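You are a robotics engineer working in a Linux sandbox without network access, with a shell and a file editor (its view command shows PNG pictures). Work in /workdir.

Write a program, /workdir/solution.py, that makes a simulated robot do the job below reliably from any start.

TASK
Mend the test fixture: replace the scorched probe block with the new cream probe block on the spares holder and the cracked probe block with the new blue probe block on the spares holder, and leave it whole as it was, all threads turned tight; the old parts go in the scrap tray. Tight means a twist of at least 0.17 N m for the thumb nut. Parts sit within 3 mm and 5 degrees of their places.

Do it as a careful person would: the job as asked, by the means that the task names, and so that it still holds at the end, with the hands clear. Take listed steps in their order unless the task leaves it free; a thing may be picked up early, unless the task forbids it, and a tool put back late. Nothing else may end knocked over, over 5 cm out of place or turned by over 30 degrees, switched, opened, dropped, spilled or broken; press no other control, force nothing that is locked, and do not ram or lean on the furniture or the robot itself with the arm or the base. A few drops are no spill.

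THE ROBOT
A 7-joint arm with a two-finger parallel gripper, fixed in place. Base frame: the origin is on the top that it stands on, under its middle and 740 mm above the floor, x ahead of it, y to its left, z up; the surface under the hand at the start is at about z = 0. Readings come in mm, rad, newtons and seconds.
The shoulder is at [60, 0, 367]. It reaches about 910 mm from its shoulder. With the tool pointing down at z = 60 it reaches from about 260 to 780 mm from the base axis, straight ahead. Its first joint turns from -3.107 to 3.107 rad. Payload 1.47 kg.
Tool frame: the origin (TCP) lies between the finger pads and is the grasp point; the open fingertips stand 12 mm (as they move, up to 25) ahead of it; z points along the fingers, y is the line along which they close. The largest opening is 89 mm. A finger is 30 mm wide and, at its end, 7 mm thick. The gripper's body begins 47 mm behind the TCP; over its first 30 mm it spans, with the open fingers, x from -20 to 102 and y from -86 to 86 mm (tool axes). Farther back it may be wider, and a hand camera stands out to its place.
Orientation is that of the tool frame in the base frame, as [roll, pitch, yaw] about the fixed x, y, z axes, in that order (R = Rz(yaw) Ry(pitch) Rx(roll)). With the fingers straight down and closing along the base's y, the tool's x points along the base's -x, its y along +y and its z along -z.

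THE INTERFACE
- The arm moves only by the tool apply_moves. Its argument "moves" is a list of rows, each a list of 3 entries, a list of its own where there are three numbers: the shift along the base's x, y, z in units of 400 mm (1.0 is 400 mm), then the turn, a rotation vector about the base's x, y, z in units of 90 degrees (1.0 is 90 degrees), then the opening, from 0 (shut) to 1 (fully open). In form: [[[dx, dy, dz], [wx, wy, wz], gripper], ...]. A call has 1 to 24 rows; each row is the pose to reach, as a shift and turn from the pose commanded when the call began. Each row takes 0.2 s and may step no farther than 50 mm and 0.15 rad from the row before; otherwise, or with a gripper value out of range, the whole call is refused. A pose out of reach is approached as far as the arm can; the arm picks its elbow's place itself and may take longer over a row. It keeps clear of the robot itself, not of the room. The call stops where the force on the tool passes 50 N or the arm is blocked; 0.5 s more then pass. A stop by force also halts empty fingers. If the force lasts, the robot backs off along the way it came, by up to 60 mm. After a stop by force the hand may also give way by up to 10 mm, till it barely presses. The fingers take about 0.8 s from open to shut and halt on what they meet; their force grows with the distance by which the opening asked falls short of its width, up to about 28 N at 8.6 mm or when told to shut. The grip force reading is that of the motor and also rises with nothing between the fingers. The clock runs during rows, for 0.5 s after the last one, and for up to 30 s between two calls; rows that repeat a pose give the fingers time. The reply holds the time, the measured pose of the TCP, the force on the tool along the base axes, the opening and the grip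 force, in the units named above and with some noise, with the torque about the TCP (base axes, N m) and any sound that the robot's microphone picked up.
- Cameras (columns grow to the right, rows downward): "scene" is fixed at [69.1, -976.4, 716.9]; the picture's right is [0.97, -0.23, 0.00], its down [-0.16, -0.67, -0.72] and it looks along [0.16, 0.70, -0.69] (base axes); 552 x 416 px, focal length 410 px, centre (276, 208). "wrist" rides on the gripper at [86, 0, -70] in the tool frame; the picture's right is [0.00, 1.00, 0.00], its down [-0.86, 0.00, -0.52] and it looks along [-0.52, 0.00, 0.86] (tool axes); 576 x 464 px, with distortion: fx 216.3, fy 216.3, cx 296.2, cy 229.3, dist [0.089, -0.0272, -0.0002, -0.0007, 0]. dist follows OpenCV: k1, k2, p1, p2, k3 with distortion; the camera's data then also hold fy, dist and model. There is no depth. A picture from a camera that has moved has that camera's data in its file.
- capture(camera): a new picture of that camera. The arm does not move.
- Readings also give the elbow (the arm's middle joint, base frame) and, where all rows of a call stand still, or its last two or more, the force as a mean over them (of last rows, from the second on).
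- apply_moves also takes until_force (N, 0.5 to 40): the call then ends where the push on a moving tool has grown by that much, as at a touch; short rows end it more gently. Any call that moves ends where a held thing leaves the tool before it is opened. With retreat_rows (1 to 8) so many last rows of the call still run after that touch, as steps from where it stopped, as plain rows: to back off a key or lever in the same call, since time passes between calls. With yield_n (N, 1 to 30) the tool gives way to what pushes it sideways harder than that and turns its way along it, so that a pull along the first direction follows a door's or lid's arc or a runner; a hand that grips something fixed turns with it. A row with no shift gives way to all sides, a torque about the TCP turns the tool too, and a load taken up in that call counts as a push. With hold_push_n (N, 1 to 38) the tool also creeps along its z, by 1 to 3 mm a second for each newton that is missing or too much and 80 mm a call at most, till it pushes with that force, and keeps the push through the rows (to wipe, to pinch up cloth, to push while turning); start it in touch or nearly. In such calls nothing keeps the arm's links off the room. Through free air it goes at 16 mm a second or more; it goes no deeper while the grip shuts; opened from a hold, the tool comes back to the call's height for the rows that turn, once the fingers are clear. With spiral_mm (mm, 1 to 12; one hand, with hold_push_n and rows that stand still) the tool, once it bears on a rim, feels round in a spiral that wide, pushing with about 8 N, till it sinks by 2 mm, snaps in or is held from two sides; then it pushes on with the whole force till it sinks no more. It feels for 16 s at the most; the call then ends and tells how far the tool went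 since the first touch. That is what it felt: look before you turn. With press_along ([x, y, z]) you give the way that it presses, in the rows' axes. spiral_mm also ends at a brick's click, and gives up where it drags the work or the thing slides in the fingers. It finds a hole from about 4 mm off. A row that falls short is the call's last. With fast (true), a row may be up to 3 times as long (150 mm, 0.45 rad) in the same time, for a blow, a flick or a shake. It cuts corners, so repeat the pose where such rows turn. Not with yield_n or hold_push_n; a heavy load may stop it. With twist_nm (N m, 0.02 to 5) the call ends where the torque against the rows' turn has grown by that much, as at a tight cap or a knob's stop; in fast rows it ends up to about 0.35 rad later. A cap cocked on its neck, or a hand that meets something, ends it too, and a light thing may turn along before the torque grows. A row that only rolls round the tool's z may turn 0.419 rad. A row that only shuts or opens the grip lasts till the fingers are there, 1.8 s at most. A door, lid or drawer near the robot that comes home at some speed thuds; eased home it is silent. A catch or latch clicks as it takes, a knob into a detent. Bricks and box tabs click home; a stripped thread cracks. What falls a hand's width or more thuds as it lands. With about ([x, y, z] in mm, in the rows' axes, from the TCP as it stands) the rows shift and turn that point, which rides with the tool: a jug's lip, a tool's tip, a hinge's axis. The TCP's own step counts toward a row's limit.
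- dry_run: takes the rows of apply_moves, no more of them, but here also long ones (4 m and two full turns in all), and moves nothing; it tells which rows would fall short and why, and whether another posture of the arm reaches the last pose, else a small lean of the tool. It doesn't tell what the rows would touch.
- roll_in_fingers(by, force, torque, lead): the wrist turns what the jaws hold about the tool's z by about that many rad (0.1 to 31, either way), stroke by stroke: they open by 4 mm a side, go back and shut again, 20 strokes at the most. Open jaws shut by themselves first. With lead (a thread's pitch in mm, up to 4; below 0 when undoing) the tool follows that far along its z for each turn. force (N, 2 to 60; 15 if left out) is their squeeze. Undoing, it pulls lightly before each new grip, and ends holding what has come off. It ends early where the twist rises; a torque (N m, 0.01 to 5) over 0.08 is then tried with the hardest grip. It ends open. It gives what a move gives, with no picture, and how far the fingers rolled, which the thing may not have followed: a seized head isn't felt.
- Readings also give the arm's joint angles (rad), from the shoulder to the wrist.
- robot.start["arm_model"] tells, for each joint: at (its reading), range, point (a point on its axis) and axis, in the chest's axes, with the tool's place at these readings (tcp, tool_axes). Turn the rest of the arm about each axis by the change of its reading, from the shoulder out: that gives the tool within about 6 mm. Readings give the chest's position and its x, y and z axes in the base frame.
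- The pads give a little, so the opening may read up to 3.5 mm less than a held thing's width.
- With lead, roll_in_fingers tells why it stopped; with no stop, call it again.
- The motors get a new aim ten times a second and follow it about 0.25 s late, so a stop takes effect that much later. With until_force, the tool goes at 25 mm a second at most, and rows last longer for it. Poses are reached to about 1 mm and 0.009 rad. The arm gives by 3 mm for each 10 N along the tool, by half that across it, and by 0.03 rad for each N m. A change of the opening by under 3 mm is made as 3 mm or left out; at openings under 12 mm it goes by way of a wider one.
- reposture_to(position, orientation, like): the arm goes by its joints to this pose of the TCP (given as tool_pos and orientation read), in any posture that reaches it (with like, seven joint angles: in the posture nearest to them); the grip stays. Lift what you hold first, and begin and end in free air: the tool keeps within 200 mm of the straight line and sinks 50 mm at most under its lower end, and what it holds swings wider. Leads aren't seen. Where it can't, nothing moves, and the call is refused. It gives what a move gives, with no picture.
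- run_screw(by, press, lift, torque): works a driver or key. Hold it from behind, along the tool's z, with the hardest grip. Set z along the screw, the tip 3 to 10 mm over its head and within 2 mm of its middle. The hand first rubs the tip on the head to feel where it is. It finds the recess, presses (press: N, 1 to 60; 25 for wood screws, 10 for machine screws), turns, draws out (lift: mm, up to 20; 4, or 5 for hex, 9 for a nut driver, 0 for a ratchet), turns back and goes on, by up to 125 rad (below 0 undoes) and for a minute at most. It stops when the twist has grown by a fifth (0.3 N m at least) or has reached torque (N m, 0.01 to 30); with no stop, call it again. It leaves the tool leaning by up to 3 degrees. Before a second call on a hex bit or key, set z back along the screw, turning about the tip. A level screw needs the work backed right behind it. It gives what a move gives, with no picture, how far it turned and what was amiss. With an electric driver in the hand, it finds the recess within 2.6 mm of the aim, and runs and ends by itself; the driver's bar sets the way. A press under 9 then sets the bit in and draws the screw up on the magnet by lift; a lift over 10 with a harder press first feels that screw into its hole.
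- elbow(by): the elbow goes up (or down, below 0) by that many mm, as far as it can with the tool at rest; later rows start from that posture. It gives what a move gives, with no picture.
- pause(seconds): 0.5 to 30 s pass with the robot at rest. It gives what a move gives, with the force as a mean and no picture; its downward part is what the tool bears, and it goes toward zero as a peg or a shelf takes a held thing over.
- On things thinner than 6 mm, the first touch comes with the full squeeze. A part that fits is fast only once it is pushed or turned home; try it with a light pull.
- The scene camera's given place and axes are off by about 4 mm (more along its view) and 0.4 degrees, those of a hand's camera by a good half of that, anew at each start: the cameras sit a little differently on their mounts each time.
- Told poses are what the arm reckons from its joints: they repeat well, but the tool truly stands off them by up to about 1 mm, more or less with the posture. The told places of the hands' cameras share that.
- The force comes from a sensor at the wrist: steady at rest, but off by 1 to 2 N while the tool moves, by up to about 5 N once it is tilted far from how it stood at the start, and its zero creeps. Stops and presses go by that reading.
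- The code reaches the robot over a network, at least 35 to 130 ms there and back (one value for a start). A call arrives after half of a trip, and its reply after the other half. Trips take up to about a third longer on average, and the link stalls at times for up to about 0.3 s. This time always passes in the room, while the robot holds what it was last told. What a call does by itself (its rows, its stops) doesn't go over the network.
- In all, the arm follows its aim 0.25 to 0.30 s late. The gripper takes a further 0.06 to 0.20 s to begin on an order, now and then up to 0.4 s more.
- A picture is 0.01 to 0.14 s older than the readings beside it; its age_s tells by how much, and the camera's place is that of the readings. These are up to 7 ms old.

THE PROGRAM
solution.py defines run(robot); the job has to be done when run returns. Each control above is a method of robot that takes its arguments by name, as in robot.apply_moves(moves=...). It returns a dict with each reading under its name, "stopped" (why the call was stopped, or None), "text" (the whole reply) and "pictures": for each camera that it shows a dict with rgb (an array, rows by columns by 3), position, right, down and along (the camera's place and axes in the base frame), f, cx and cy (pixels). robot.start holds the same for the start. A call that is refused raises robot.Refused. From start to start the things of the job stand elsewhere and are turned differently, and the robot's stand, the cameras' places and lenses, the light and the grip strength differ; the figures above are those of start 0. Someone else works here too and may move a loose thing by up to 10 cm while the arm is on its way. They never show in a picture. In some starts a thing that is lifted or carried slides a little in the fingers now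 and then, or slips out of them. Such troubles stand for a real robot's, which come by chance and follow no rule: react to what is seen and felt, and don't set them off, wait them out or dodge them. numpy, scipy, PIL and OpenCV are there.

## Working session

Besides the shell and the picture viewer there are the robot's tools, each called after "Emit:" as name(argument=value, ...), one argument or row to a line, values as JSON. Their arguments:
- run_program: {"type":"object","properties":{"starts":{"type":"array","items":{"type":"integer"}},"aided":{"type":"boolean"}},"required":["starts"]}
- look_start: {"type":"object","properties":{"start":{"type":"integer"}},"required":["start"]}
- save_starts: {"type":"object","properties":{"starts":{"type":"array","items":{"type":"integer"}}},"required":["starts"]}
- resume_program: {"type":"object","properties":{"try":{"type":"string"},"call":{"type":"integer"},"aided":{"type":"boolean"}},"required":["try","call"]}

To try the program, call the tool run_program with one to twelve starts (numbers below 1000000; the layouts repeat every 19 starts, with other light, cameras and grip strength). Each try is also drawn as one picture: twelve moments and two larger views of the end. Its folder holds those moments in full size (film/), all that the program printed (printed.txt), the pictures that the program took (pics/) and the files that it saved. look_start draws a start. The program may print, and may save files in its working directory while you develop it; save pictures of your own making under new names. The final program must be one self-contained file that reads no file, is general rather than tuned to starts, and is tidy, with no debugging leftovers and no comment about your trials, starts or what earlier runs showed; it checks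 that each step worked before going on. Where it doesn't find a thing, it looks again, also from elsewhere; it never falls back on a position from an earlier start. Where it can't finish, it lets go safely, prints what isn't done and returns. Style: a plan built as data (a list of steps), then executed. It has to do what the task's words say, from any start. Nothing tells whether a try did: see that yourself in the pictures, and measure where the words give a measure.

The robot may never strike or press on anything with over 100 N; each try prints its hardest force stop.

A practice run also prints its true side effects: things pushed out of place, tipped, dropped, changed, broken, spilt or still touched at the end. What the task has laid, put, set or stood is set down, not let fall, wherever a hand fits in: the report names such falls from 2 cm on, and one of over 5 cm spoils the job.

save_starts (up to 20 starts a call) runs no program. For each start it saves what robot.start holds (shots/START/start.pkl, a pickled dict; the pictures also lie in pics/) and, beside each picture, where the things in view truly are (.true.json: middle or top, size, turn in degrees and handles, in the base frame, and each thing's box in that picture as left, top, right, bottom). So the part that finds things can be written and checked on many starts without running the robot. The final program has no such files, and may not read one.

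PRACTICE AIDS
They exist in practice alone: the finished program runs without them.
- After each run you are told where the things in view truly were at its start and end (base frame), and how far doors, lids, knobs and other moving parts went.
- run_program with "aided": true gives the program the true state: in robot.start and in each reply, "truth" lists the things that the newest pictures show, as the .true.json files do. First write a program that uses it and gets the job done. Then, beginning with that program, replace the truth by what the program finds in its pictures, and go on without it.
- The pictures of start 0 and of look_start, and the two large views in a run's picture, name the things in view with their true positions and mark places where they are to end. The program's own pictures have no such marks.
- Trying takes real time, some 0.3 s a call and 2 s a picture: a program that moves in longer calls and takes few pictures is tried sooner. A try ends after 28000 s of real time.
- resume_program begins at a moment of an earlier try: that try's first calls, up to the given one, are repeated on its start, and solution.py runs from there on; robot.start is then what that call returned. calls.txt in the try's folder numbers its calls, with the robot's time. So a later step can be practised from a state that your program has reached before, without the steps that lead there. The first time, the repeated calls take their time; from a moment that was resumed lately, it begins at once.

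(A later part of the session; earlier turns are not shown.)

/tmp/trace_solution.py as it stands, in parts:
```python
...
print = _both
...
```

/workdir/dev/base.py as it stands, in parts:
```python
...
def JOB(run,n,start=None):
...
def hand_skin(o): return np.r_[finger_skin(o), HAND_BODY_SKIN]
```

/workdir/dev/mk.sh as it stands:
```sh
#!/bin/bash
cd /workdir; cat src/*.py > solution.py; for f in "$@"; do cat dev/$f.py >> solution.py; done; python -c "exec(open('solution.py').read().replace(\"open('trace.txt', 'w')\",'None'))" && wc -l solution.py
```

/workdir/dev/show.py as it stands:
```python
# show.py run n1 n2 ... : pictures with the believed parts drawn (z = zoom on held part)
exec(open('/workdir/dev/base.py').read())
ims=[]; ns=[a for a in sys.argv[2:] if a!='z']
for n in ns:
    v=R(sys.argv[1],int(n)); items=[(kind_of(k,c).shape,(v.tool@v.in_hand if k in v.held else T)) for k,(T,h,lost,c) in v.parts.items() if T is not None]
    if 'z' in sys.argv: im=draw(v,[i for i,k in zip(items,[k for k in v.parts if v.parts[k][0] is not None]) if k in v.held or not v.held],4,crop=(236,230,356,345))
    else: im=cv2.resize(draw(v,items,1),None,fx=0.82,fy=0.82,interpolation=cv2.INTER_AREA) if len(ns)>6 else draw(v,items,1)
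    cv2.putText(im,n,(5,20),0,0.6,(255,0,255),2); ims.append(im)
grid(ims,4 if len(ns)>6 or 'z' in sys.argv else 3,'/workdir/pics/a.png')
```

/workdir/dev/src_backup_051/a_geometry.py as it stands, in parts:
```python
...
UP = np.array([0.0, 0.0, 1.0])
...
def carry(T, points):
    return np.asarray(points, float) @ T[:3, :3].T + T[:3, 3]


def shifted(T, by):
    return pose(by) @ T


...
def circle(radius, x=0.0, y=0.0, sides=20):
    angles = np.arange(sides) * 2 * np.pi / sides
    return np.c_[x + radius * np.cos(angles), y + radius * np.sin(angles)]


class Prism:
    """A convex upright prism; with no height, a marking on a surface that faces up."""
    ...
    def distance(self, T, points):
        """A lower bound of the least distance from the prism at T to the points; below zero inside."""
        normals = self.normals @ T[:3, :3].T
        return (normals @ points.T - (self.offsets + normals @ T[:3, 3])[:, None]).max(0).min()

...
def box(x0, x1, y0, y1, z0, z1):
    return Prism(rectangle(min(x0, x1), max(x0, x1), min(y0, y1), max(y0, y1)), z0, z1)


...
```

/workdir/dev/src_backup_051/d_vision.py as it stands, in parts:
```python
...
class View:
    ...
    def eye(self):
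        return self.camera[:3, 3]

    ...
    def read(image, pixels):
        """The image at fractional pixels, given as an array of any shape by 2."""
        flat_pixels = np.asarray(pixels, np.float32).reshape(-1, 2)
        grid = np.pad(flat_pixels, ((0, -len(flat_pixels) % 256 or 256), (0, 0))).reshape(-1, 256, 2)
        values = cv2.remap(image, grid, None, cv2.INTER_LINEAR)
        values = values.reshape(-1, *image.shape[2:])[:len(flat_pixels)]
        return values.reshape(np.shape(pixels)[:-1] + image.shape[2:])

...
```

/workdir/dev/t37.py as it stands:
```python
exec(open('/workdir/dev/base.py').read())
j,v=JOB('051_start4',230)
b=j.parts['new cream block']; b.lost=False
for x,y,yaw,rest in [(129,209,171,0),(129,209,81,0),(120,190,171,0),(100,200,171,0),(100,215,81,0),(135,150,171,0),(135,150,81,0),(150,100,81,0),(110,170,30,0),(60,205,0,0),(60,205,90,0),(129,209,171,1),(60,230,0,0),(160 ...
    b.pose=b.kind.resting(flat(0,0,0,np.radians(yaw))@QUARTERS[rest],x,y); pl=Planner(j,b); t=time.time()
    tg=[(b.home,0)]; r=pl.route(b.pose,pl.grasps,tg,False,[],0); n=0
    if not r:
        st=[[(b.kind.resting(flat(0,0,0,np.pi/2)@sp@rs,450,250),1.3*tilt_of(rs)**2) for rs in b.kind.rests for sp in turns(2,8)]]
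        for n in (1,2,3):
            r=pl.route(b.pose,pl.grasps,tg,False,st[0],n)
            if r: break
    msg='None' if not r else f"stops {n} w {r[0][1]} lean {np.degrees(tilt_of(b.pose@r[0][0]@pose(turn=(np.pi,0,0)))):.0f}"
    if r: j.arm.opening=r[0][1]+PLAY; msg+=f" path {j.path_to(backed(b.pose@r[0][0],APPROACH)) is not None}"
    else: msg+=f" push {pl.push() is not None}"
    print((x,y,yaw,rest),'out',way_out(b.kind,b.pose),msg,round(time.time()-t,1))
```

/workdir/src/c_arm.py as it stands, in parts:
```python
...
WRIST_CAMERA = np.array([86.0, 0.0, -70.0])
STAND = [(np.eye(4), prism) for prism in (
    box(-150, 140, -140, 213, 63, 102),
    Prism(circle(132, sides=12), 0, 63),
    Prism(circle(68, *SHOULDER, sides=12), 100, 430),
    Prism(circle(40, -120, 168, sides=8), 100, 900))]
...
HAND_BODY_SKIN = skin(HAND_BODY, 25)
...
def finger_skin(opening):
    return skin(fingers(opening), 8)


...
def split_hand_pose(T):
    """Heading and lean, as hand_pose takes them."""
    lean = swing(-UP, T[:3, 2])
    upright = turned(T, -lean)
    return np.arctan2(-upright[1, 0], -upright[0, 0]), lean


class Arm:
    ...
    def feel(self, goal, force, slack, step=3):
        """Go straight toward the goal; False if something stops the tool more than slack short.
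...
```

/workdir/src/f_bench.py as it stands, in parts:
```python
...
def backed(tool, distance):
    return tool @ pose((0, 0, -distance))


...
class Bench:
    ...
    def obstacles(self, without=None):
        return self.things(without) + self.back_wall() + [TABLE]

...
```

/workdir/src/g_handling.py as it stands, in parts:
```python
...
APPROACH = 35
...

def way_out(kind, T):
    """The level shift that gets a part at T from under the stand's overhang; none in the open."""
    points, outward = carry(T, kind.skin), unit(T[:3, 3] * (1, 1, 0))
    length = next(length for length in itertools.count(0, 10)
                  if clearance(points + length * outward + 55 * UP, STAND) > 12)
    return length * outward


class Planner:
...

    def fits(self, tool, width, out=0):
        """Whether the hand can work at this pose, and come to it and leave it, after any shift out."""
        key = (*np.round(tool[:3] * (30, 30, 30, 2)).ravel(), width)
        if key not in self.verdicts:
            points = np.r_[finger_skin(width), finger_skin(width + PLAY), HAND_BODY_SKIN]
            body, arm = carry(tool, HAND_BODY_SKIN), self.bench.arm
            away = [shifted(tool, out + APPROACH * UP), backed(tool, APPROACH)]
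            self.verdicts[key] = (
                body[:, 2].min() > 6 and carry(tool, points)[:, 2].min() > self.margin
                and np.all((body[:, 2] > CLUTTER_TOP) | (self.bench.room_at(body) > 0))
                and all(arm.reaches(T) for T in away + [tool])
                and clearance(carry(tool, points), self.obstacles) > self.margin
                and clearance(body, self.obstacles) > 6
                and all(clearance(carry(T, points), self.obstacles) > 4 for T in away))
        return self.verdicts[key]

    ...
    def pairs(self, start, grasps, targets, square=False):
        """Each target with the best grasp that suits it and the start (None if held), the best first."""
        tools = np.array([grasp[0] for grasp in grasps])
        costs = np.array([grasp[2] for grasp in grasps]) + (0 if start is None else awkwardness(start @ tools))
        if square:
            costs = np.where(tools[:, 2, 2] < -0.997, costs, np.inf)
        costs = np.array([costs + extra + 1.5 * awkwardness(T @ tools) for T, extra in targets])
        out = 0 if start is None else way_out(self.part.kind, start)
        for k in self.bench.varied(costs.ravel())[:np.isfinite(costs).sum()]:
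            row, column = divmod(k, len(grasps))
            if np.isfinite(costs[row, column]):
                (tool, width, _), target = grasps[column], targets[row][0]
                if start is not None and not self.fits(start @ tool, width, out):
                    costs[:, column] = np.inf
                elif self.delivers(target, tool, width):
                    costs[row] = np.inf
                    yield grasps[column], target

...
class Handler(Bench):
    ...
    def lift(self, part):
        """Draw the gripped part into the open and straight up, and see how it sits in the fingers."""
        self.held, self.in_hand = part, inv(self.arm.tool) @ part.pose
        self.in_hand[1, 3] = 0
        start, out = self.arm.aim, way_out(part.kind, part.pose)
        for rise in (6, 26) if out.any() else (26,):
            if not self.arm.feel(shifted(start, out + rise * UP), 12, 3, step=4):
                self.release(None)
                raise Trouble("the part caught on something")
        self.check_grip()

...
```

```bash
cd /workdir; cat dev/mkres.py; python dev/mkres.py 051_start4 14 "find the new cream" lost; dev/mk.sh trace res
```

```text
# mkres.py RUN N "step title part" [lost names]: writes dev/res.py, which restores what the job knew at picture N
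exec(open('/workdir/dev/base.py').read())
run,N,step=sys.argv[1],int(sys.argv[2]),sys.argv[3]
v=R(run,N); n=N
while R(run,n).dist.any(): n-=1
m=N
while not R(run,m).dist.any(): m-=1
w=R(run,m); tl=lambda T: None if T is None else np.round(T,6).tolist()
st=dict(fixture=tl(v.fixture),leaflet=tl(v.leaflet),tray=tl(v.tray),scene_camera=tl(R(run,n).camera),mount=tl(inv(w.tool)@w.camera))
parts={k:(tl(T),tl(h),lost or k in sys.argv[4:],c) for k,(T,h,lost,c) in v.parts.items()}
open('/workdir/dev/res.py','w').write(f'''

def _restore(self):
    _job[0] = self
    for k, T in {st!r}.items(): setattr(self, k, np.array(T))
    for k, (T, h, lost, c) in {parts!r}.items():
        p = Part(NUT if c == 'red' else PLATE if c == 'pale' else BLOCKS['blue' if c == 'blue' else 'cream'], c, h and np.array(h))
        p.pose, p.lost, p.damaged = T and np.array(T), lost, k in ('scorched block', 'cracked block'); self.parts[k] = p
    self.map_room()
PLAN = [("restore", _restore)] + PLAN[[{step!r} in e[0] for e in PLAN].index(True):]
def _quiet(*a, **k):
    if k: return _print(*a, **k)
    if not str(a[0]).startswith(('Done', 'Trouble')): _print(*a)
    P(*a)
print = _quiet
_run3 = run
def run(robot):
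    robot.start['pictures'] = dict(scene=robot.capture(camera='scene')['pictures']['scene'], wrist=robot.capture(camera='wrist')['pictures']['wrist'])
    robot.start.setdefault('arm_model', {FakeRobot(int(run.split('start')[1])).start['arm_model']!r})
    _run3(robot)
''')
1956 solution.py
```

Emit:
resume_program(
  try="051_start4",
  call=57,
  aided=true,
)

```text
start 4: the program ran to its end; ended at 1258 s after 418 calls; force stops 0; side effects: none; picture: runs/053_start4/film.png
truly, at the start (base frame, mm): cream probe block middle [190.0, 440.0, 51.0], turned 90.0 degrees; cream probe block middle [76.0, 286.0, 17.0], turned 172.0 degrees; blue probe block middle [316.0, 218.0, 21.0], turned 72.0 degrees; blue probe block middle [190.0, 560.0, 51.0], turned 90.0 degrees; guide plate middle [190.0, 500.0, 60.0], turned 90.0 degrees; thumb nut middle [190.0, 388.0, 72.0], turned 90.0 degrees; thumb nut middle [190.0, 612.0, 72.0], turned 90.0 degrees; scorched probe block middle [190.0, 480.0, 51.0], turned 90.0 degrees; cracked probe block middle [190.0, 520.0, 51.0], turned 90.0 degrees; scrap top [190.0, 770.0, 4.0], turned 90.0 degrees; leaflet middle [-86.0, 567.0, 133.0], turned 72.0 degrees
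truly, at the end (base frame, mm): cream probe block middle [190.0, 440.0, 51.0], turned 90.0 degrees; cream probe block middle [190.0, 480.0, 51.0], turned 90.0 degrees; blue probe block middle [190.0, 520.0, 51.0], turned 90.0 degrees; blue probe block middle [190.0, 560.0, 51.0], turned 90.0 degrees; guide plate middle [190.0, 501.0, 60.0], turned 90.0 degrees; thumb nut middle [190.0, 388.0, 72.0], turned 58.0 degrees; thumb nut middle [190.0, 612.0, 72.0], turned 81.0 degrees; scorched probe block middle [190.0, 747.0, 21.0], turned 89.0 degrees; cracked probe block middle [191.0, 797.0, 21.0], turned 90.0 degrees; scrap top [190.0, 770.0, 4.0], turned 90.0 degrees; spares holder middle [253.0, 257.0, 6.0], turned 91.0 degrees; scrap tray middle [190.0, 770.0, 18.0], turned 90.0 degrees; leaflet middle [-86.0, 567.0, 133.0], turned 72.0 degrees
The fixture is mended.
clock 1257.4 pictures 77
```

```bash
cd /workdir; d=$(ls -d runs/053*); grep -n "Trouble\|result cream" $d/trace.txt | cut -c1-170 | head -30; grep -n "Done: put the scorched" -A22 $d/trace.txt | cut -c1-190
```

```text
3:[106 p7] result cream n2 s12 [-290.6   62.6   11. ] yaw 81.5 tilt 0.0 share 0.76 lead 0.08 (2.9s)
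81:[642 p40] Done: put the scorched block in the scrap tray
82-[642 p40] route stops 0 w 22 grasp [ -0.  -16.2  28. ] to [-20.  -0.  45.] yaw -0.0 tilt 0.0 
83-[650 p41] confirm [-291.6   62.5   11. ] yaw 79.9 tilt 0.0 d [ 0.1 -1.   0. ] share 0.78
84-[654 p41] feel True short [-0.2 -0.1  0. ] F [0.0, -0.2, 0.0] M [0.03, 0.01, -0.01]  
85-[656 p41] set_opening 12.0 -> 22.0 
86-[659 p41] feel True short [-2.1 -0.9 -0.8] F [-4.8, -1.5, -0.6] M [0.0, -0.08, 0.54]  
87-[661 p41] feel True short [ 0.3  0.4 -0.2] F [0.2, 0.3, -0.5] M [-0.04, 0.02, -0.02]  
88-[661 p42] refit_held d [ 0.4  0.1 -1.4] [ 0.  -0.4  0. ] share 0.90 kept 0.73 at [-247.9   35.2   37.9] yaw 80.1 tilt 0.5 
89-[661 p42] route stops 0 w 22 grasp [  0.1 -14.8  27.1] to [-20.  -0.  45.] yaw -0.0 tilt 0.0 
90-[668 p43] refit_held d [0.1 0.  0.1] [ 0. -0.  0.] share 0.71 kept 0.71 at [-20.    0.3  57.6] yaw -0.2 tilt 0.2 
91-[671 p43] feel True short [ 0.2 -0.6  0. ] F [-0.4, -1.6, -0.4] M [-0.05, -0.08, 0.05]  
92-[672 p43] feel True short [ 0.2 -0.5  3. ] F [-1.3, -3.8, 7.3] M [-0.13, -0.03, 0.09]  
93-[674 p43] set_opening 32.0 -> 31.9 
94-[676 p44] confirm [-20.5  -1.7  45. ] yaw -0.3 tilt 0.0 d [ 1.7 -0.5  0. ] share 0.87
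95-[676 p44] Done: fit the new cream block
96-[676 p45] find_tray [270.4   0.2   0. ] yaw 0.0 tilt 0.0 
97-[689 p47] find_tray [270.2  -1.9   0. ] yaw 0.1 tilt 0.0 
98-[689 p47] confirm [246.8  -2.7  15. ] yaw -0.6 tilt 0.0 d [0.8 0.2 0. ] share 0.90
99-[689 p47] route stops 0 w 44 grasp [-15.3   0.   26.6] to [295.2  -1.9  15. ] yaw 0.1 tilt 0.0 (6.1s)
100-[702 p48] confirm [20.1  0.6 45. ] yaw 0.0 tilt 0.0 d [-0.6  0.1 -0. ] share 0.97
101-[706 p48] feel True short [ 0.3  0.4 -0.6] F [0.4, -0.5, 0.2] M [0.03, 0.05, 0.04]  
102-[708 p48] set_opening 34.0 -> 44.1 
103-[710 p48] feel True short [0.1 0.1 0.1] F [0.4, -0.4, -0.1] M [0.03, 0.05, 0.03]  
```

```bash
cd /workdir; cat > dev/t38.py <<'E'
exec(open('/workdir/dev/base.py').read())
j,v=JOB('053_start4',42); T=shifted(v.tool,-20*UP); print(T[:3,3], split_hand_pose(T), v.joints)
for (P,pr) in j.obstacles():
    d=pr.distance(P,carry(T,hand_skin(22)))
    if d<40: print(round(d,1),carry(P,pr.corners).mean(0))
print(carry(T,finger_skin(22))[:,2].min(), carry(T,HAND_BODY_SKIN)[:,2].min())
E
python dev/t38.py; python dev/show.py 053_start4 41 42
```

```text
[158.5 266.   44.8] (np.float64(-1.7426330814629907), array([-0.51,  0.09,  0.  ])) [1.473, 0.396, -0.197, 2.438, 0.012, 0.833, -0.138]
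28.7 [-5.  36.5 82.5]
-0.4 [189.76 499.27  17.  ]
27.6 [189.76 499.27   3.  ]
29.3 [189.76 499.27  38.  ]
4.3 [190.48 387.27  45.  ]
7.5 [190.48 387.27  55.  ]
24.5 [186.94 440.25  45.  ]
22.4 [190.15 439.27  61.5 ]
15.3 [  0.   0. -50.]
15.321335293381487 33.60665822808099
```

View /workdir/pics/a.png

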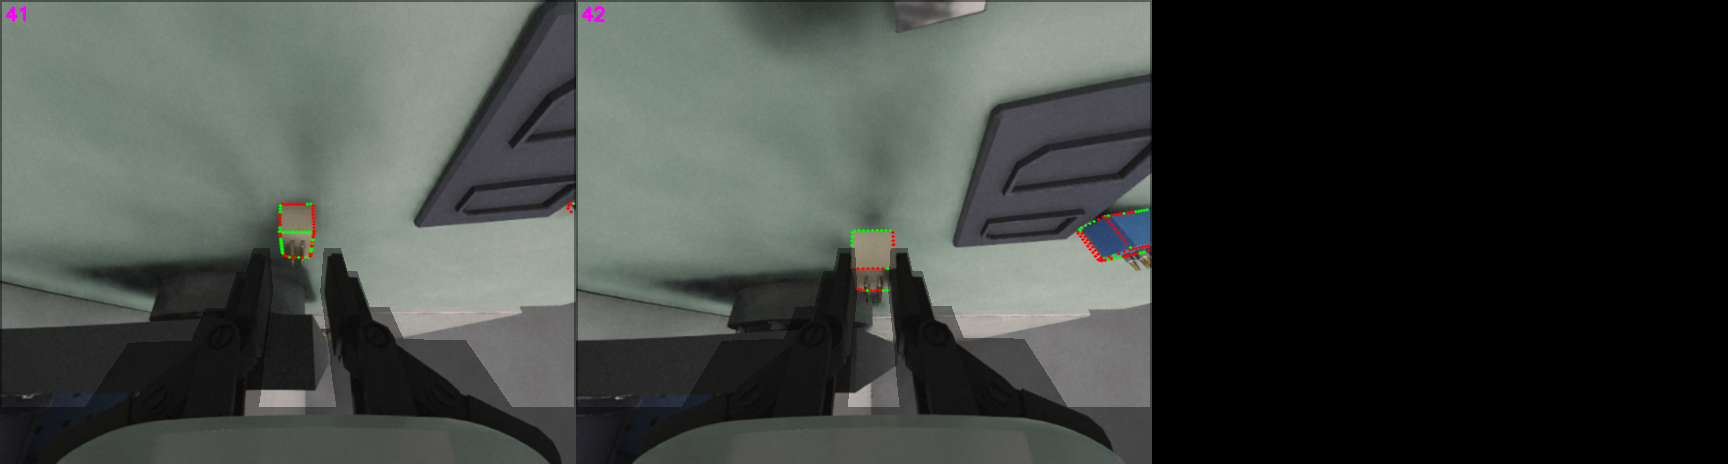

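```bash
cd /workdir; python - <<'E'
def sub(p,a,b):
    s=open(p).read(); assert s.count(a)==1,(p,a,s.count(a)); open(p,'w').write(s.replace(a,b))
G='src/g_handling.py'
sub(G,'''def way_out(kind, T):
    """The level shift that gets a part at T from under the stand's overhang; none in the open."""''','''def way_up(kind, T, height):
    """The shifts that lift a part at T so high; from under the stand's overhang it is first drawn out."""''')
sub(G,'''    return length * outward
''','''    return [length * outward + rise * UP for rise in ((6, height) if length else (height,))]
''')
sub(G,'''    def fits(self, tool, width, out=0):
        """Whether the hand can work at this pose, and come to it and leave it, after any shift out."""''','''    def fits(self, tool, width, lifts=(APPROACH * UP,)):
        """Whether the hand can work at this pose, come to it, and leave it by the given shifts."""''')
sub(G,'''away = [shifted(tool, out + APPROACH * UP), backed(tool, APPROACH)]''','''away = [shifted(tool, lift) for lift in lifts] + [backed(tool, APPROACH)]''')
sub(G,'''        out = 0 if start is None else way_out(self.part.kind, start)
''','''        lifts = None if start is None else way_up(self.part.kind, start, APPROACH)
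''')
sub(G,'''width, out):''','''width, lifts):''')
sub(G,'''        start, out = self.arm.aim, way_out(part.kind, part.pose)
        for rise in (6, 26) if out.any() else (26,):
            if not self.arm.feel(shifted(start, out + rise * UP), 12, 3, step=4):
''','''        start = self.arm.aim
        for lift in way_up(part.kind, part.pose, 26):
            if not self.arm.feel(shifted(start, lift), 12, 3, step=4):
''')
E
sed -i "s/'out',way_out(b.kind,b.pose)/'out',way_up(b.kind,b.pose,26)[0]/" dev/t37.py; python dev/t37.py; dev/mk.sh trace res; awk 'length>120' src/*.py
```

```text
(129, 209, 171, 0) out [26.26 42.55  6.  ] None push False 6.8
(129, 209, 81, 0) out [21.01 34.04  6.  ] None push False 6.7
(120, 190, 171, 0) out [37.38 59.18  6.  ] None push False 6.5
(100, 200, 171, 0) out [26.83 53.67  6.  ] None push False 6.3
(100, 215, 81, 0) out [12.65 27.2   6.  ] None push False 6.1
(135, 150, 171, 0) out [33.45 37.16  6.  ] stops 1 w 44 lean 30 path True 2.2
(135, 150, 81, 0) out [46.83 52.03  6.  ] None push False 7.2
(150, 100, 81, 0) out [33.28 22.19  6.  ] stops 0 w 22 lean 30 path True 1.5
(110, 170, 30, 0) out [48.89 75.56  6.  ] None push False 7.4
(60, 205, 0, 0) out [14.04 47.99  6.  ] stops 1 w 22 lean 30 path True 3.0
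(60, 205, 90, 0) out [11.24 38.39  6.  ] stops 1 w 44 lean 30 path True 2.6
(129, 209, 171, 1) out [26.26 42.55  6.  ] None push False 5.4
(60, 230, 0, 0) out [ 5.05 19.35  6.  ] stops 0 w 22 lean 15 path True 0.4
(160, 160, 0, 0) out [7.07 7.07 6.  ] stops 0 w 44 lean 15 path True 0.2
1956 solution.py
```

Emit:
resume_program(
  try="051_start4",
  call=57,
  aided=true,
)

```text
start 4: the program ran to its end; ended at 992 s after 355 calls; force stops 0; side effects: none; picture: runs/054_start4/film.png
truly, at the start (base frame, mm): cream probe block middle [190.0, 440.0, 51.0], turned 90.0 degrees; cream probe block middle [76.0, 286.0, 17.0], turned 172.0 degrees; blue probe block middle [316.0, 218.0, 21.0], turned 72.0 degrees; blue probe block middle [190.0, 560.0, 51.0], turned 90.0 degrees; guide plate middle [190.0, 500.0, 60.0], turned 90.0 degrees; thumb nut middle [190.0, 388.0, 72.0], turned 90.0 degrees; thumb nut middle [190.0, 612.0, 72.0], turned 90.0 degrees; scorched probe block middle [190.0, 480.0, 51.0], turned 90.0 degrees; cracked probe block middle [190.0, 520.0, 51.0], turned 90.0 degrees; scrap top [190.0, 770.0, 4.0], turned 90.0 degrees; leaflet middle [-86.0, 567.0, 133.0], turned 72.0 degrees
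truly, at the end (base frame, mm): cream probe block middle [190.0, 440.0, 51.0], turned 90.0 degrees; cream probe block middle [129.0, 209.0, 17.0], turned 171.0 degrees; blue probe block middle [316.0, 218.0, 21.0], turned 72.0 degrees; blue probe block middle [190.0, 560.0, 51.0], turned 90.0 degrees; guide plate middle [421.0, 481.0, 4.0], turned 90.0 degrees; thumb nut middle [316.0, 391.0, 8.0], turned 87.0 degrees; thumb nut middle [316.0, 556.0, 8.0], turned 85.0 degrees; scorched probe block middle [191.0, 747.0, 21.0], turned 90.0 degrees; cracked probe block middle [190.0, 520.0, 51.0], turned 90.0 degrees; scrap top [190.0, 770.0, 4.0], turned 90.0 degrees; leaflet middle [-86.0, 567.0, 133.0], turned 72.0 degrees; scrap tray middle [190.0, 770.0, 18.0], turned 90.0 degrees; spares holder middle [253.0, 257.0, 6.0], turned 91.0 degrees
Not done: fit the new cream block; put the cracked block in the scrap tray; fit the new blue block; put the guide plate back; screw the first thumb nut tight; screw the second thumb nut tight; check that the scorched block lies in the tray; check that the cracked block lies in the tray; take the hand away
clock 992.0 pictures 87
```

```bash
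cd /workdir; d=$(ls -d runs/054*); grep -n "Trouble\|result cream" $d/trace.txt | cut -c1-170 | head -30; grep -n "Done: put the scorched" -A14 $d/trace.txt | cut -c1-190
```

```text
3:[106 p7] result cream n2 s12 [-290.6   62.6   11. ] yaw 81.4 tilt 0.0 share 0.74 lead 0.07 (2.7s)
87:[642 p42] Trouble (fit the new cream block): no grip suits the part
90:[668 p44] result cream n2 s12 [-290.5   62.6   11. ] yaw 81.7 tilt 0.0 share 0.76 lead 0.07 (3.1s)
96:[668 p46] Trouble (fit the new cream block): no grip suits the part
99:[697 p48] result cream n2 s12 [-290.5   62.8   11. ] yaw 81.1 tilt 0.0 share 0.81 lead 0.11 
105:[697 p50] Trouble (fit the new cream block): no grip suits the part
108:[725 p52] result cream n2 s12 [-290.5   62.5   11. ] yaw 80.8 tilt 0.0 share 0.78 lead 0.07 (3.3s)
114:[725 p54] Trouble (fit the new cream block): no grip suits the part
117:[755 p56] result cream n2 s12 [-290.7   62.7   11. ] yaw 81.8 tilt 0.0 share 0.81 lead 0.12 
123:[755 p58] Trouble (fit the new cream block): no grip suits the part
127:[789 p60] result cream n2 s12 [-290.5   62.5   11. ] yaw 81.1 tilt 0.0 share 0.77 lead 0.09 (3.2s)
133:[789 p62] Trouble (fit the new cream block): no grip suits the part
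136:[822 p64] result cream n2 s12 [-290.8   61.9   11. ] yaw 81.7 tilt 0.0 share 0.77 lead 0.09 (3.1s)
142:[822 p66] Trouble (fit the new cream block): no grip suits the part
145:[850 p68] result cream n2 s12 [-290.6   62.1   11. ] yaw 82.2 tilt 0.0 share 0.77 lead 0.09 (3.0s)
151:[850 p70] Trouble (fit the new cream block): no grip suits the part
154:[881 p72] result cream n2 s12 [-290.4   62.3   12.5] yaw 81.7 tilt 3.7 share 0.82 lead 0.16 
160:[881 p74] Trouble (fit the new cream block): no grip suits the part
163:[910 p76] result cream n2 s12 [-290.8   62.7   11. ] yaw 81.0 tilt 0.0 share 0.83 lead 0.09 (3.2s)
169:[910 p78] Trouble (fit the new cream block): no grip suits the part
172:[939 p80] result cream n2 s12 [-290.8   62.5   11. ] yaw 80.6 tilt 0.0 share 0.74 lead 0.10 (2.9s)
178:[939 p82] Trouble (fit the new cream block): no grip suits the part
181:[971 p84] result cream n2 s12 [-290.6   62.4   11. ] yaw 82.3 tilt 0.0 share 0.71 lead 0.13 (3.0s)
187:[971 p86] Trouble (fit the new cream block): no grip suits the part
81:[642 p40] Done: put the scorched block in the scrap tray
82-[642 p40] route stops 0 None (1.7s)
83-[642 p42] route stops 3 None 
84-[642 p42] route stops 3 None 
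85-[642 p42] route stops 3 None 
86-[642 p42] route stops 3 None 
87-[642 p42] Trouble (fit the new cream block): no grip suits the part
88-[650 p42] call pause  z 69.6 w 53.9 j [1.431, 1.138, -0.077, 1.114, 0.194, 0.637, -0.312] None {} 
89-[654 p42] call pause  z 99.1 w 53.9 j [1.433, 1.073, -0.079, 1.141, 0.187, 0.672, -0.305] None {} 
90-[668 p44] result cream n2 s12 [-290.5   62.6   11. ] yaw 81.7 tilt 0.0 share 0.76 lead 0.07 (3.1s)
91-[668 p44] route stops 0 None (1.8s)
92-[668 p46] route stops 3 None 
93-[668 p46] route stops 3 None 
94-[668 p46] route stops 3 None 
95-[668 p46] route stops 3 None 
```

```bash
cd /workdir; python - <<'E'
def sub(p,a,b):
    s=open(p).read(); assert s.count(a)==1,(p,a,s.count(a)); open(p,'w').write(s.replace(a,b))
G='src/g_handling.py'
sub(G,'''    return [length * outward + rise * UP for rise in ((6, height) if length else (height,))]
''','''    slant = length * outward + np.clip(OVERHANG - 6 - points[:, 2].max(), 3, height) * UP
    return ([slant / 2, slant] if length else []) + [length * outward + height * UP]
''')
sub('src/c_arm.py','''STAND = [(np.eye(4), prism) for prism in (
    box(-150, 140, -140, 213, 63, 102),
    Prism(circle(132, sides=12), 0, 63),
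''','''OVERHANG = 63  # the stand's plate begins so high above the table
STAND = [(np.eye(4), prism) for prism in (
    box(-150, 140, -140, 213, OVERHANG, 102),
    Prism(circle(132, sides=12), 0, OVERHANG),
''')
E
sed -i "s/way_up(b.kind,b.pose,26)\[0\]/way_up(b.kind,b.pose,26)[-1]/" dev/t37.py; python dev/t37.py; dev/mk.sh trace res; awk 'length>120' src/*.py
```

```text
(129, 209, 171, 0) out [26.26 42.55 26.  ] stops 0 w 22 lean 15 path True 2.1
(129, 209, 81, 0) out [21.01 34.04 26.  ] stops 0 w 44 lean 30 path True 1.2
(120, 190, 171, 0) out [37.38 59.18 26.  ] None push False 6.6
(100, 200, 171, 0) out [26.83 53.67 26.  ] None push False 6.7
(100, 215, 81, 0) out [12.65 27.2  26.  ] stops 0 w 44 lean 30 path True 1.5
(135, 150, 171, 0) out [33.45 37.16 26.  ] stops 1 w 44 lean 30 path True 2.2
(135, 150, 81, 0) out [46.83 52.03 26.  ] stops 1 w 22 lean 30 path True 3.0
(150, 100, 81, 0) out [33.28 22.19 26.  ] stops 0 w 22 lean 30 path True 1.5
(110, 170, 30, 0) out [48.89 75.56 26.  ] None push False 7.4
(60, 205, 0, 0) out [14.04 47.99 26.  ] stops 1 w 22 lean 30 path True 3.3
(60, 205, 90, 0) out [11.24 38.39 26.  ] stops 1 w 44 lean 30 path True 3.1
(129, 209, 171, 1) out [26.26 42.55 26.  ] None push False 5.6
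(60, 230, 0, 0) out [ 5.05 19.35 26.  ] stops 0 w 22 lean 15 path True 0.5
(160, 160, 0, 0) out [ 7.07  7.07 26.  ] stops 0 w 44 lean 15 path True 0.2
1958 solution.py
```

Emit:
resume_program(
  try="051_start4",
  call=57,
  aided=true,
)

```text
start 4: the program ran to its end; ended at 1315 s after 461 calls; force stops 0; side effects: none; picture: runs/055_start4/film.png
truly, at the start (base frame, mm): cream probe block middle [190.0, 440.0, 51.0], turned 90.0 degrees; cream probe block middle [76.0, 286.0, 17.0], turned 172.0 degrees; blue probe block middle [316.0, 218.0, 21.0], turned 72.0 degrees; blue probe block middle [190.0, 560.0, 51.0], turned 90.0 degrees; guide plate middle [190.0, 500.0, 60.0], turned 90.0 degrees; thumb nut middle [190.0, 388.0, 72.0], turned 90.0 degrees; thumb nut middle [190.0, 612.0, 72.0], turned 90.0 degrees; scorched probe block middle [190.0, 480.0, 51.0], turned 90.0 degrees; cracked probe block middle [190.0, 520.0, 51.0], turned 90.0 degrees; scrap top [190.0, 770.0, 4.0], turned 90.0 degrees; leaflet middle [-86.0, 567.0, 133.0], turned 72.0 degrees
truly, at the end (base frame, mm): cream probe block middle [190.0, 440.0, 51.0], turned 90.0 degrees; cream probe block middle [190.0, 480.0, 51.0], turned 90.0 degrees; blue probe block middle [190.0, 520.0, 51.0], turned 90.0 degrees; blue probe block middle [190.0, 560.0, 51.0], turned 90.0 degrees; guide plate middle [190.0, 500.0, 60.0], turned 90.0 degrees; thumb nut middle [190.0, 388.0, 72.0], turned 57.0 degrees; thumb nut middle [190.0, 612.0, 72.0], turned 75.0 degrees; scorched probe block middle [191.0, 747.0, 21.0], turned 90.0 degrees; cracked probe block middle [189.0, 796.0, 21.0], turned 90.0 degrees; scrap top [190.0, 770.0, 4.0], turned 90.0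 degrees; spares holder middle [253.0, 257.0, 6.0], turned 91.0 degrees; scrap tray middle [190.0, 770.0, 18.0], turned 90.0 degrees; leaflet middle [-86.0, 567.0, 133.0], turned 72.0 degrees
The fixture is mended.
clock 1315.1 pictures 85
```

```bash
cd /workdir; d=$(ls -d runs/055*); grep -n "Trouble\|result cream" $d/trace.txt | cut -c1-170 | head -10; grep -n "Done: put the scorched" -A14 $d/trace.txt | cut -c1-190
```

```text
3:[106 p7] result cream n2 s12 [-290.5   62.6   11. ] yaw 81.8 tilt 0.0 share 0.74 lead 0.06 (2.8s)
4:[116 p8] result cream n3 s13 [-290.7   62.6   11. ] yaw 81.6 tilt 0.0 share 0.78 lead 0.07 (4.2s)
99:[694 p46] Trouble (fit the new cream block): the part does not sit in its place
102:[710 p48] result cream n2 s18 [-20.6  -0.1  45.7] yaw 0.3 tilt 5.8 share 0.74 lead 0.07 (3.6s)
81:[650 p41] Done: put the scorched block in the scrap tray
82-[650 p41] route stops 0 w 22 grasp [ -0.  -16.2  28. ] to [-20.  -0.  45.] yaw -0.0 tilt 0.0 
83-[658 p42] confirm [-292.1   62.2   11. ] yaw 80.4 tilt 0.0 d [ 0.3 -1.4  0. ] share 0.82
84-[662 p42] feel True short [ 0.6 -0.6 -0.3] F [0.1, 0.0, -0.2] M [-0.01, 0.01, -0.02]  
85-[664 p42] set_opening 12.0 -> 22.0 
86-[666 p42] feel True short [-0.1  0.3 -0.3] F [0.0, -0.1, -0.5] M [0.0, 0.0, 0.0]  
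87-[668 p42] feel True short [ 0.2 -0.2 -0.9] F [-0.1, 0.0, -0.5] M [-0.01, -0.01, 0.0]  
88-[669 p42] feel True short [0.4 0.2 0.5] F [0.1, -0.1, -0.4] M [0.02, 0.02, -0.02]  
89-[669 p43] refit_held d [-0.2 -0.  -0.1] [-0. -0. -0.] share 0.79 kept 0.79 at [-249.4   34.9   37.9] yaw 80.4 tilt 0.1 
90-[669 p43] route stops 0 w 22 grasp [ -0.  -15.9  27.6] to [-20.  -0.  45.] yaw -0.0 tilt 0.0 
91-[676 p44] refit_held d [ 0. -0. -0.] [ 0.  0. -0.] share 0.73 kept 0.73 at [-19.5  -0.4  57.8] yaw 0.2 tilt 0.2 
92-[679 p44] feel True short [-0.3 -0.   2.7] F [-0.4, -0.4, 0.4] M [0.01, -0.06, -0.02] stopped in row 6: the force on the tool changed by 
93-[681 p44] feel False short [-0.1  0.2  7.8] F [-0.6, -0.4, 1.0] M [0.0, -0.04, 0.02] stopped in row 4: the force on the tool changed by 
94-[685 p45] refit_held d [ 0. -0.  0.] [ 0. -0. -0.] share 0.73 kept 0.73 at [-19.6   0.2  58.1] yaw -0.2 tilt 0.1 
95-[688 p45] feel True short [-0.4  0.2  2.6] F [-0.7, -0.3, 0.5] M [0.01, -0.03, 0.01] stopped in row 7: the force on the tool changed by 
```

```bash
cd /workdir; dev/mk.sh; cp -r src dev/src_backup_055; diff <(cat dev/src_backup_044/*.py) solution.py
```

```text
1867 solution.py
290a291
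> OVERHANG = 63  # the stand's plate begins so high above the table
292c293,294
<     box(-150, 140, -140, 212, 0, 102),
---
>     box(-150, 140, -140, 213, OVERHANG, 102),
>     Prism(circle(132, sides=12), 0, OVERHANG),
946a949
> WALL_BINS = [box(side * 320, side * 2000, 335, 2000, CLUTTER_TOP, 2000) for side in (-1, 1)]
1010,1011c1013,1014
<     def obstacles(self, without=None):
<         """The things, the table, and all that lies behind the leaflet."""
---
>     def back_wall(self):
>         """All that lies behind the leaflet, and the bins that hang to either side of it."""
1013c1016
<             return self.things(without) + [TABLE]
---
>             return []
1015,1016c1018,1022
<         wall = (self.fixture, box(-2000, 2000, far, 9 * far, 0, 2000))
<         return self.things(without) + [TABLE, wall]
---
>         facing = self.fixture @ flat(0, 0, 0, np.pi * (far < 0))
>         return [(facing, prism) for prism in WALL_BINS + [box(-2000, 2000, abs(far), 2000, 0, 2000)]]
> 
>     def obstacles(self, without=None):
>         return self.things(without) + self.back_wall() + [TABLE]
1029c1035
<         for T, prism in self.things():
---
>         for T, prism in self.things() + self.back_wall():
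1045c1051
<         """The legs of a clear path: up, over and down, no higher than is needed."""
---
>         """The legs of a clear path: up, over and down, no higher than is needed, and in easy reach if it can be."""
1062c1068
<         at_start, at_goal = clear([arm.aim], leaving), clear([goal], arriving)
---
>         at_start, at_goal, strained = clear([arm.aim], leaving), clear([goal], arriving), None
1071,1072c1077,1080
<                 return legs
<         return None
---
>                 if all(arm.joints_for(T) is not None for T in legs[1][2::3]):
>                     return legs
>                 strained = strained or legs
>         return strained
1244a1253,1261
> def way_up(kind, T, height):
>     """The shifts that lift a part at T so high; from under the stand's overhang it is first drawn out."""
>     points, outward = carry(T, kind.skin), unit(T[:3, 3] * (1, 1, 0))
>     length = next(length for length in itertools.count(0, 10)
>                   if clearance(points + length * outward + 55 * UP, STAND) > 12)
>     slant = length * outward + np.clip(OVERHANG - 6 - points[:, 2].max(), 3, height) * UP
>     return ([slant / 2, slant] if length else []) + [length * outward + height * UP]
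> 
> 
1255,1256c1272,1273
<     def fits(self, tool, width):
<         """Whether the hand can work at this pose, and come to it and leave it."""
---
>     def fits(self, tool, width, lifts=(APPROACH * UP,)):
>         """Whether the hand can work at this pose, come to it, and leave it by the given shifts."""
1261c1278
<             away = [shifted(tool, APPROACH * UP), backed(tool, APPROACH)]
---
>             away = [shifted(tool, lift) for lift in lifts] + [backed(tool, APPROACH)]
1281a1299
>         lifts = None if start is None else way_up(self.part.kind, start, APPROACH)
1286c1304
<                 if start is not None and not self.fits(start @ tool, width):
---
>                 if start is not None and not self.fits(start @ tool, width, lifts):
1442c1460
<         """Draw the gripped part straight up, and see how it sits in the fingers."""
---
>         """Draw the gripped part into the open and straight up, and see how it sits in the fingers."""
1445,1447c1463,1467
<         if not self.arm.feel(shifted(self.arm.aim, 26 * UP), 12, 3, step=4):
<             self.release(None)
<             raise Trouble("the part caught on something")
---
>         start = self.arm.aim
>         for lift in way_up(part.kind, part.pose, 26):
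>             if not self.arm.feel(shifted(start, lift), 12, 3, step=4):
>                 self.release(None)
>                 raise Trouble("the part caught on something")
```

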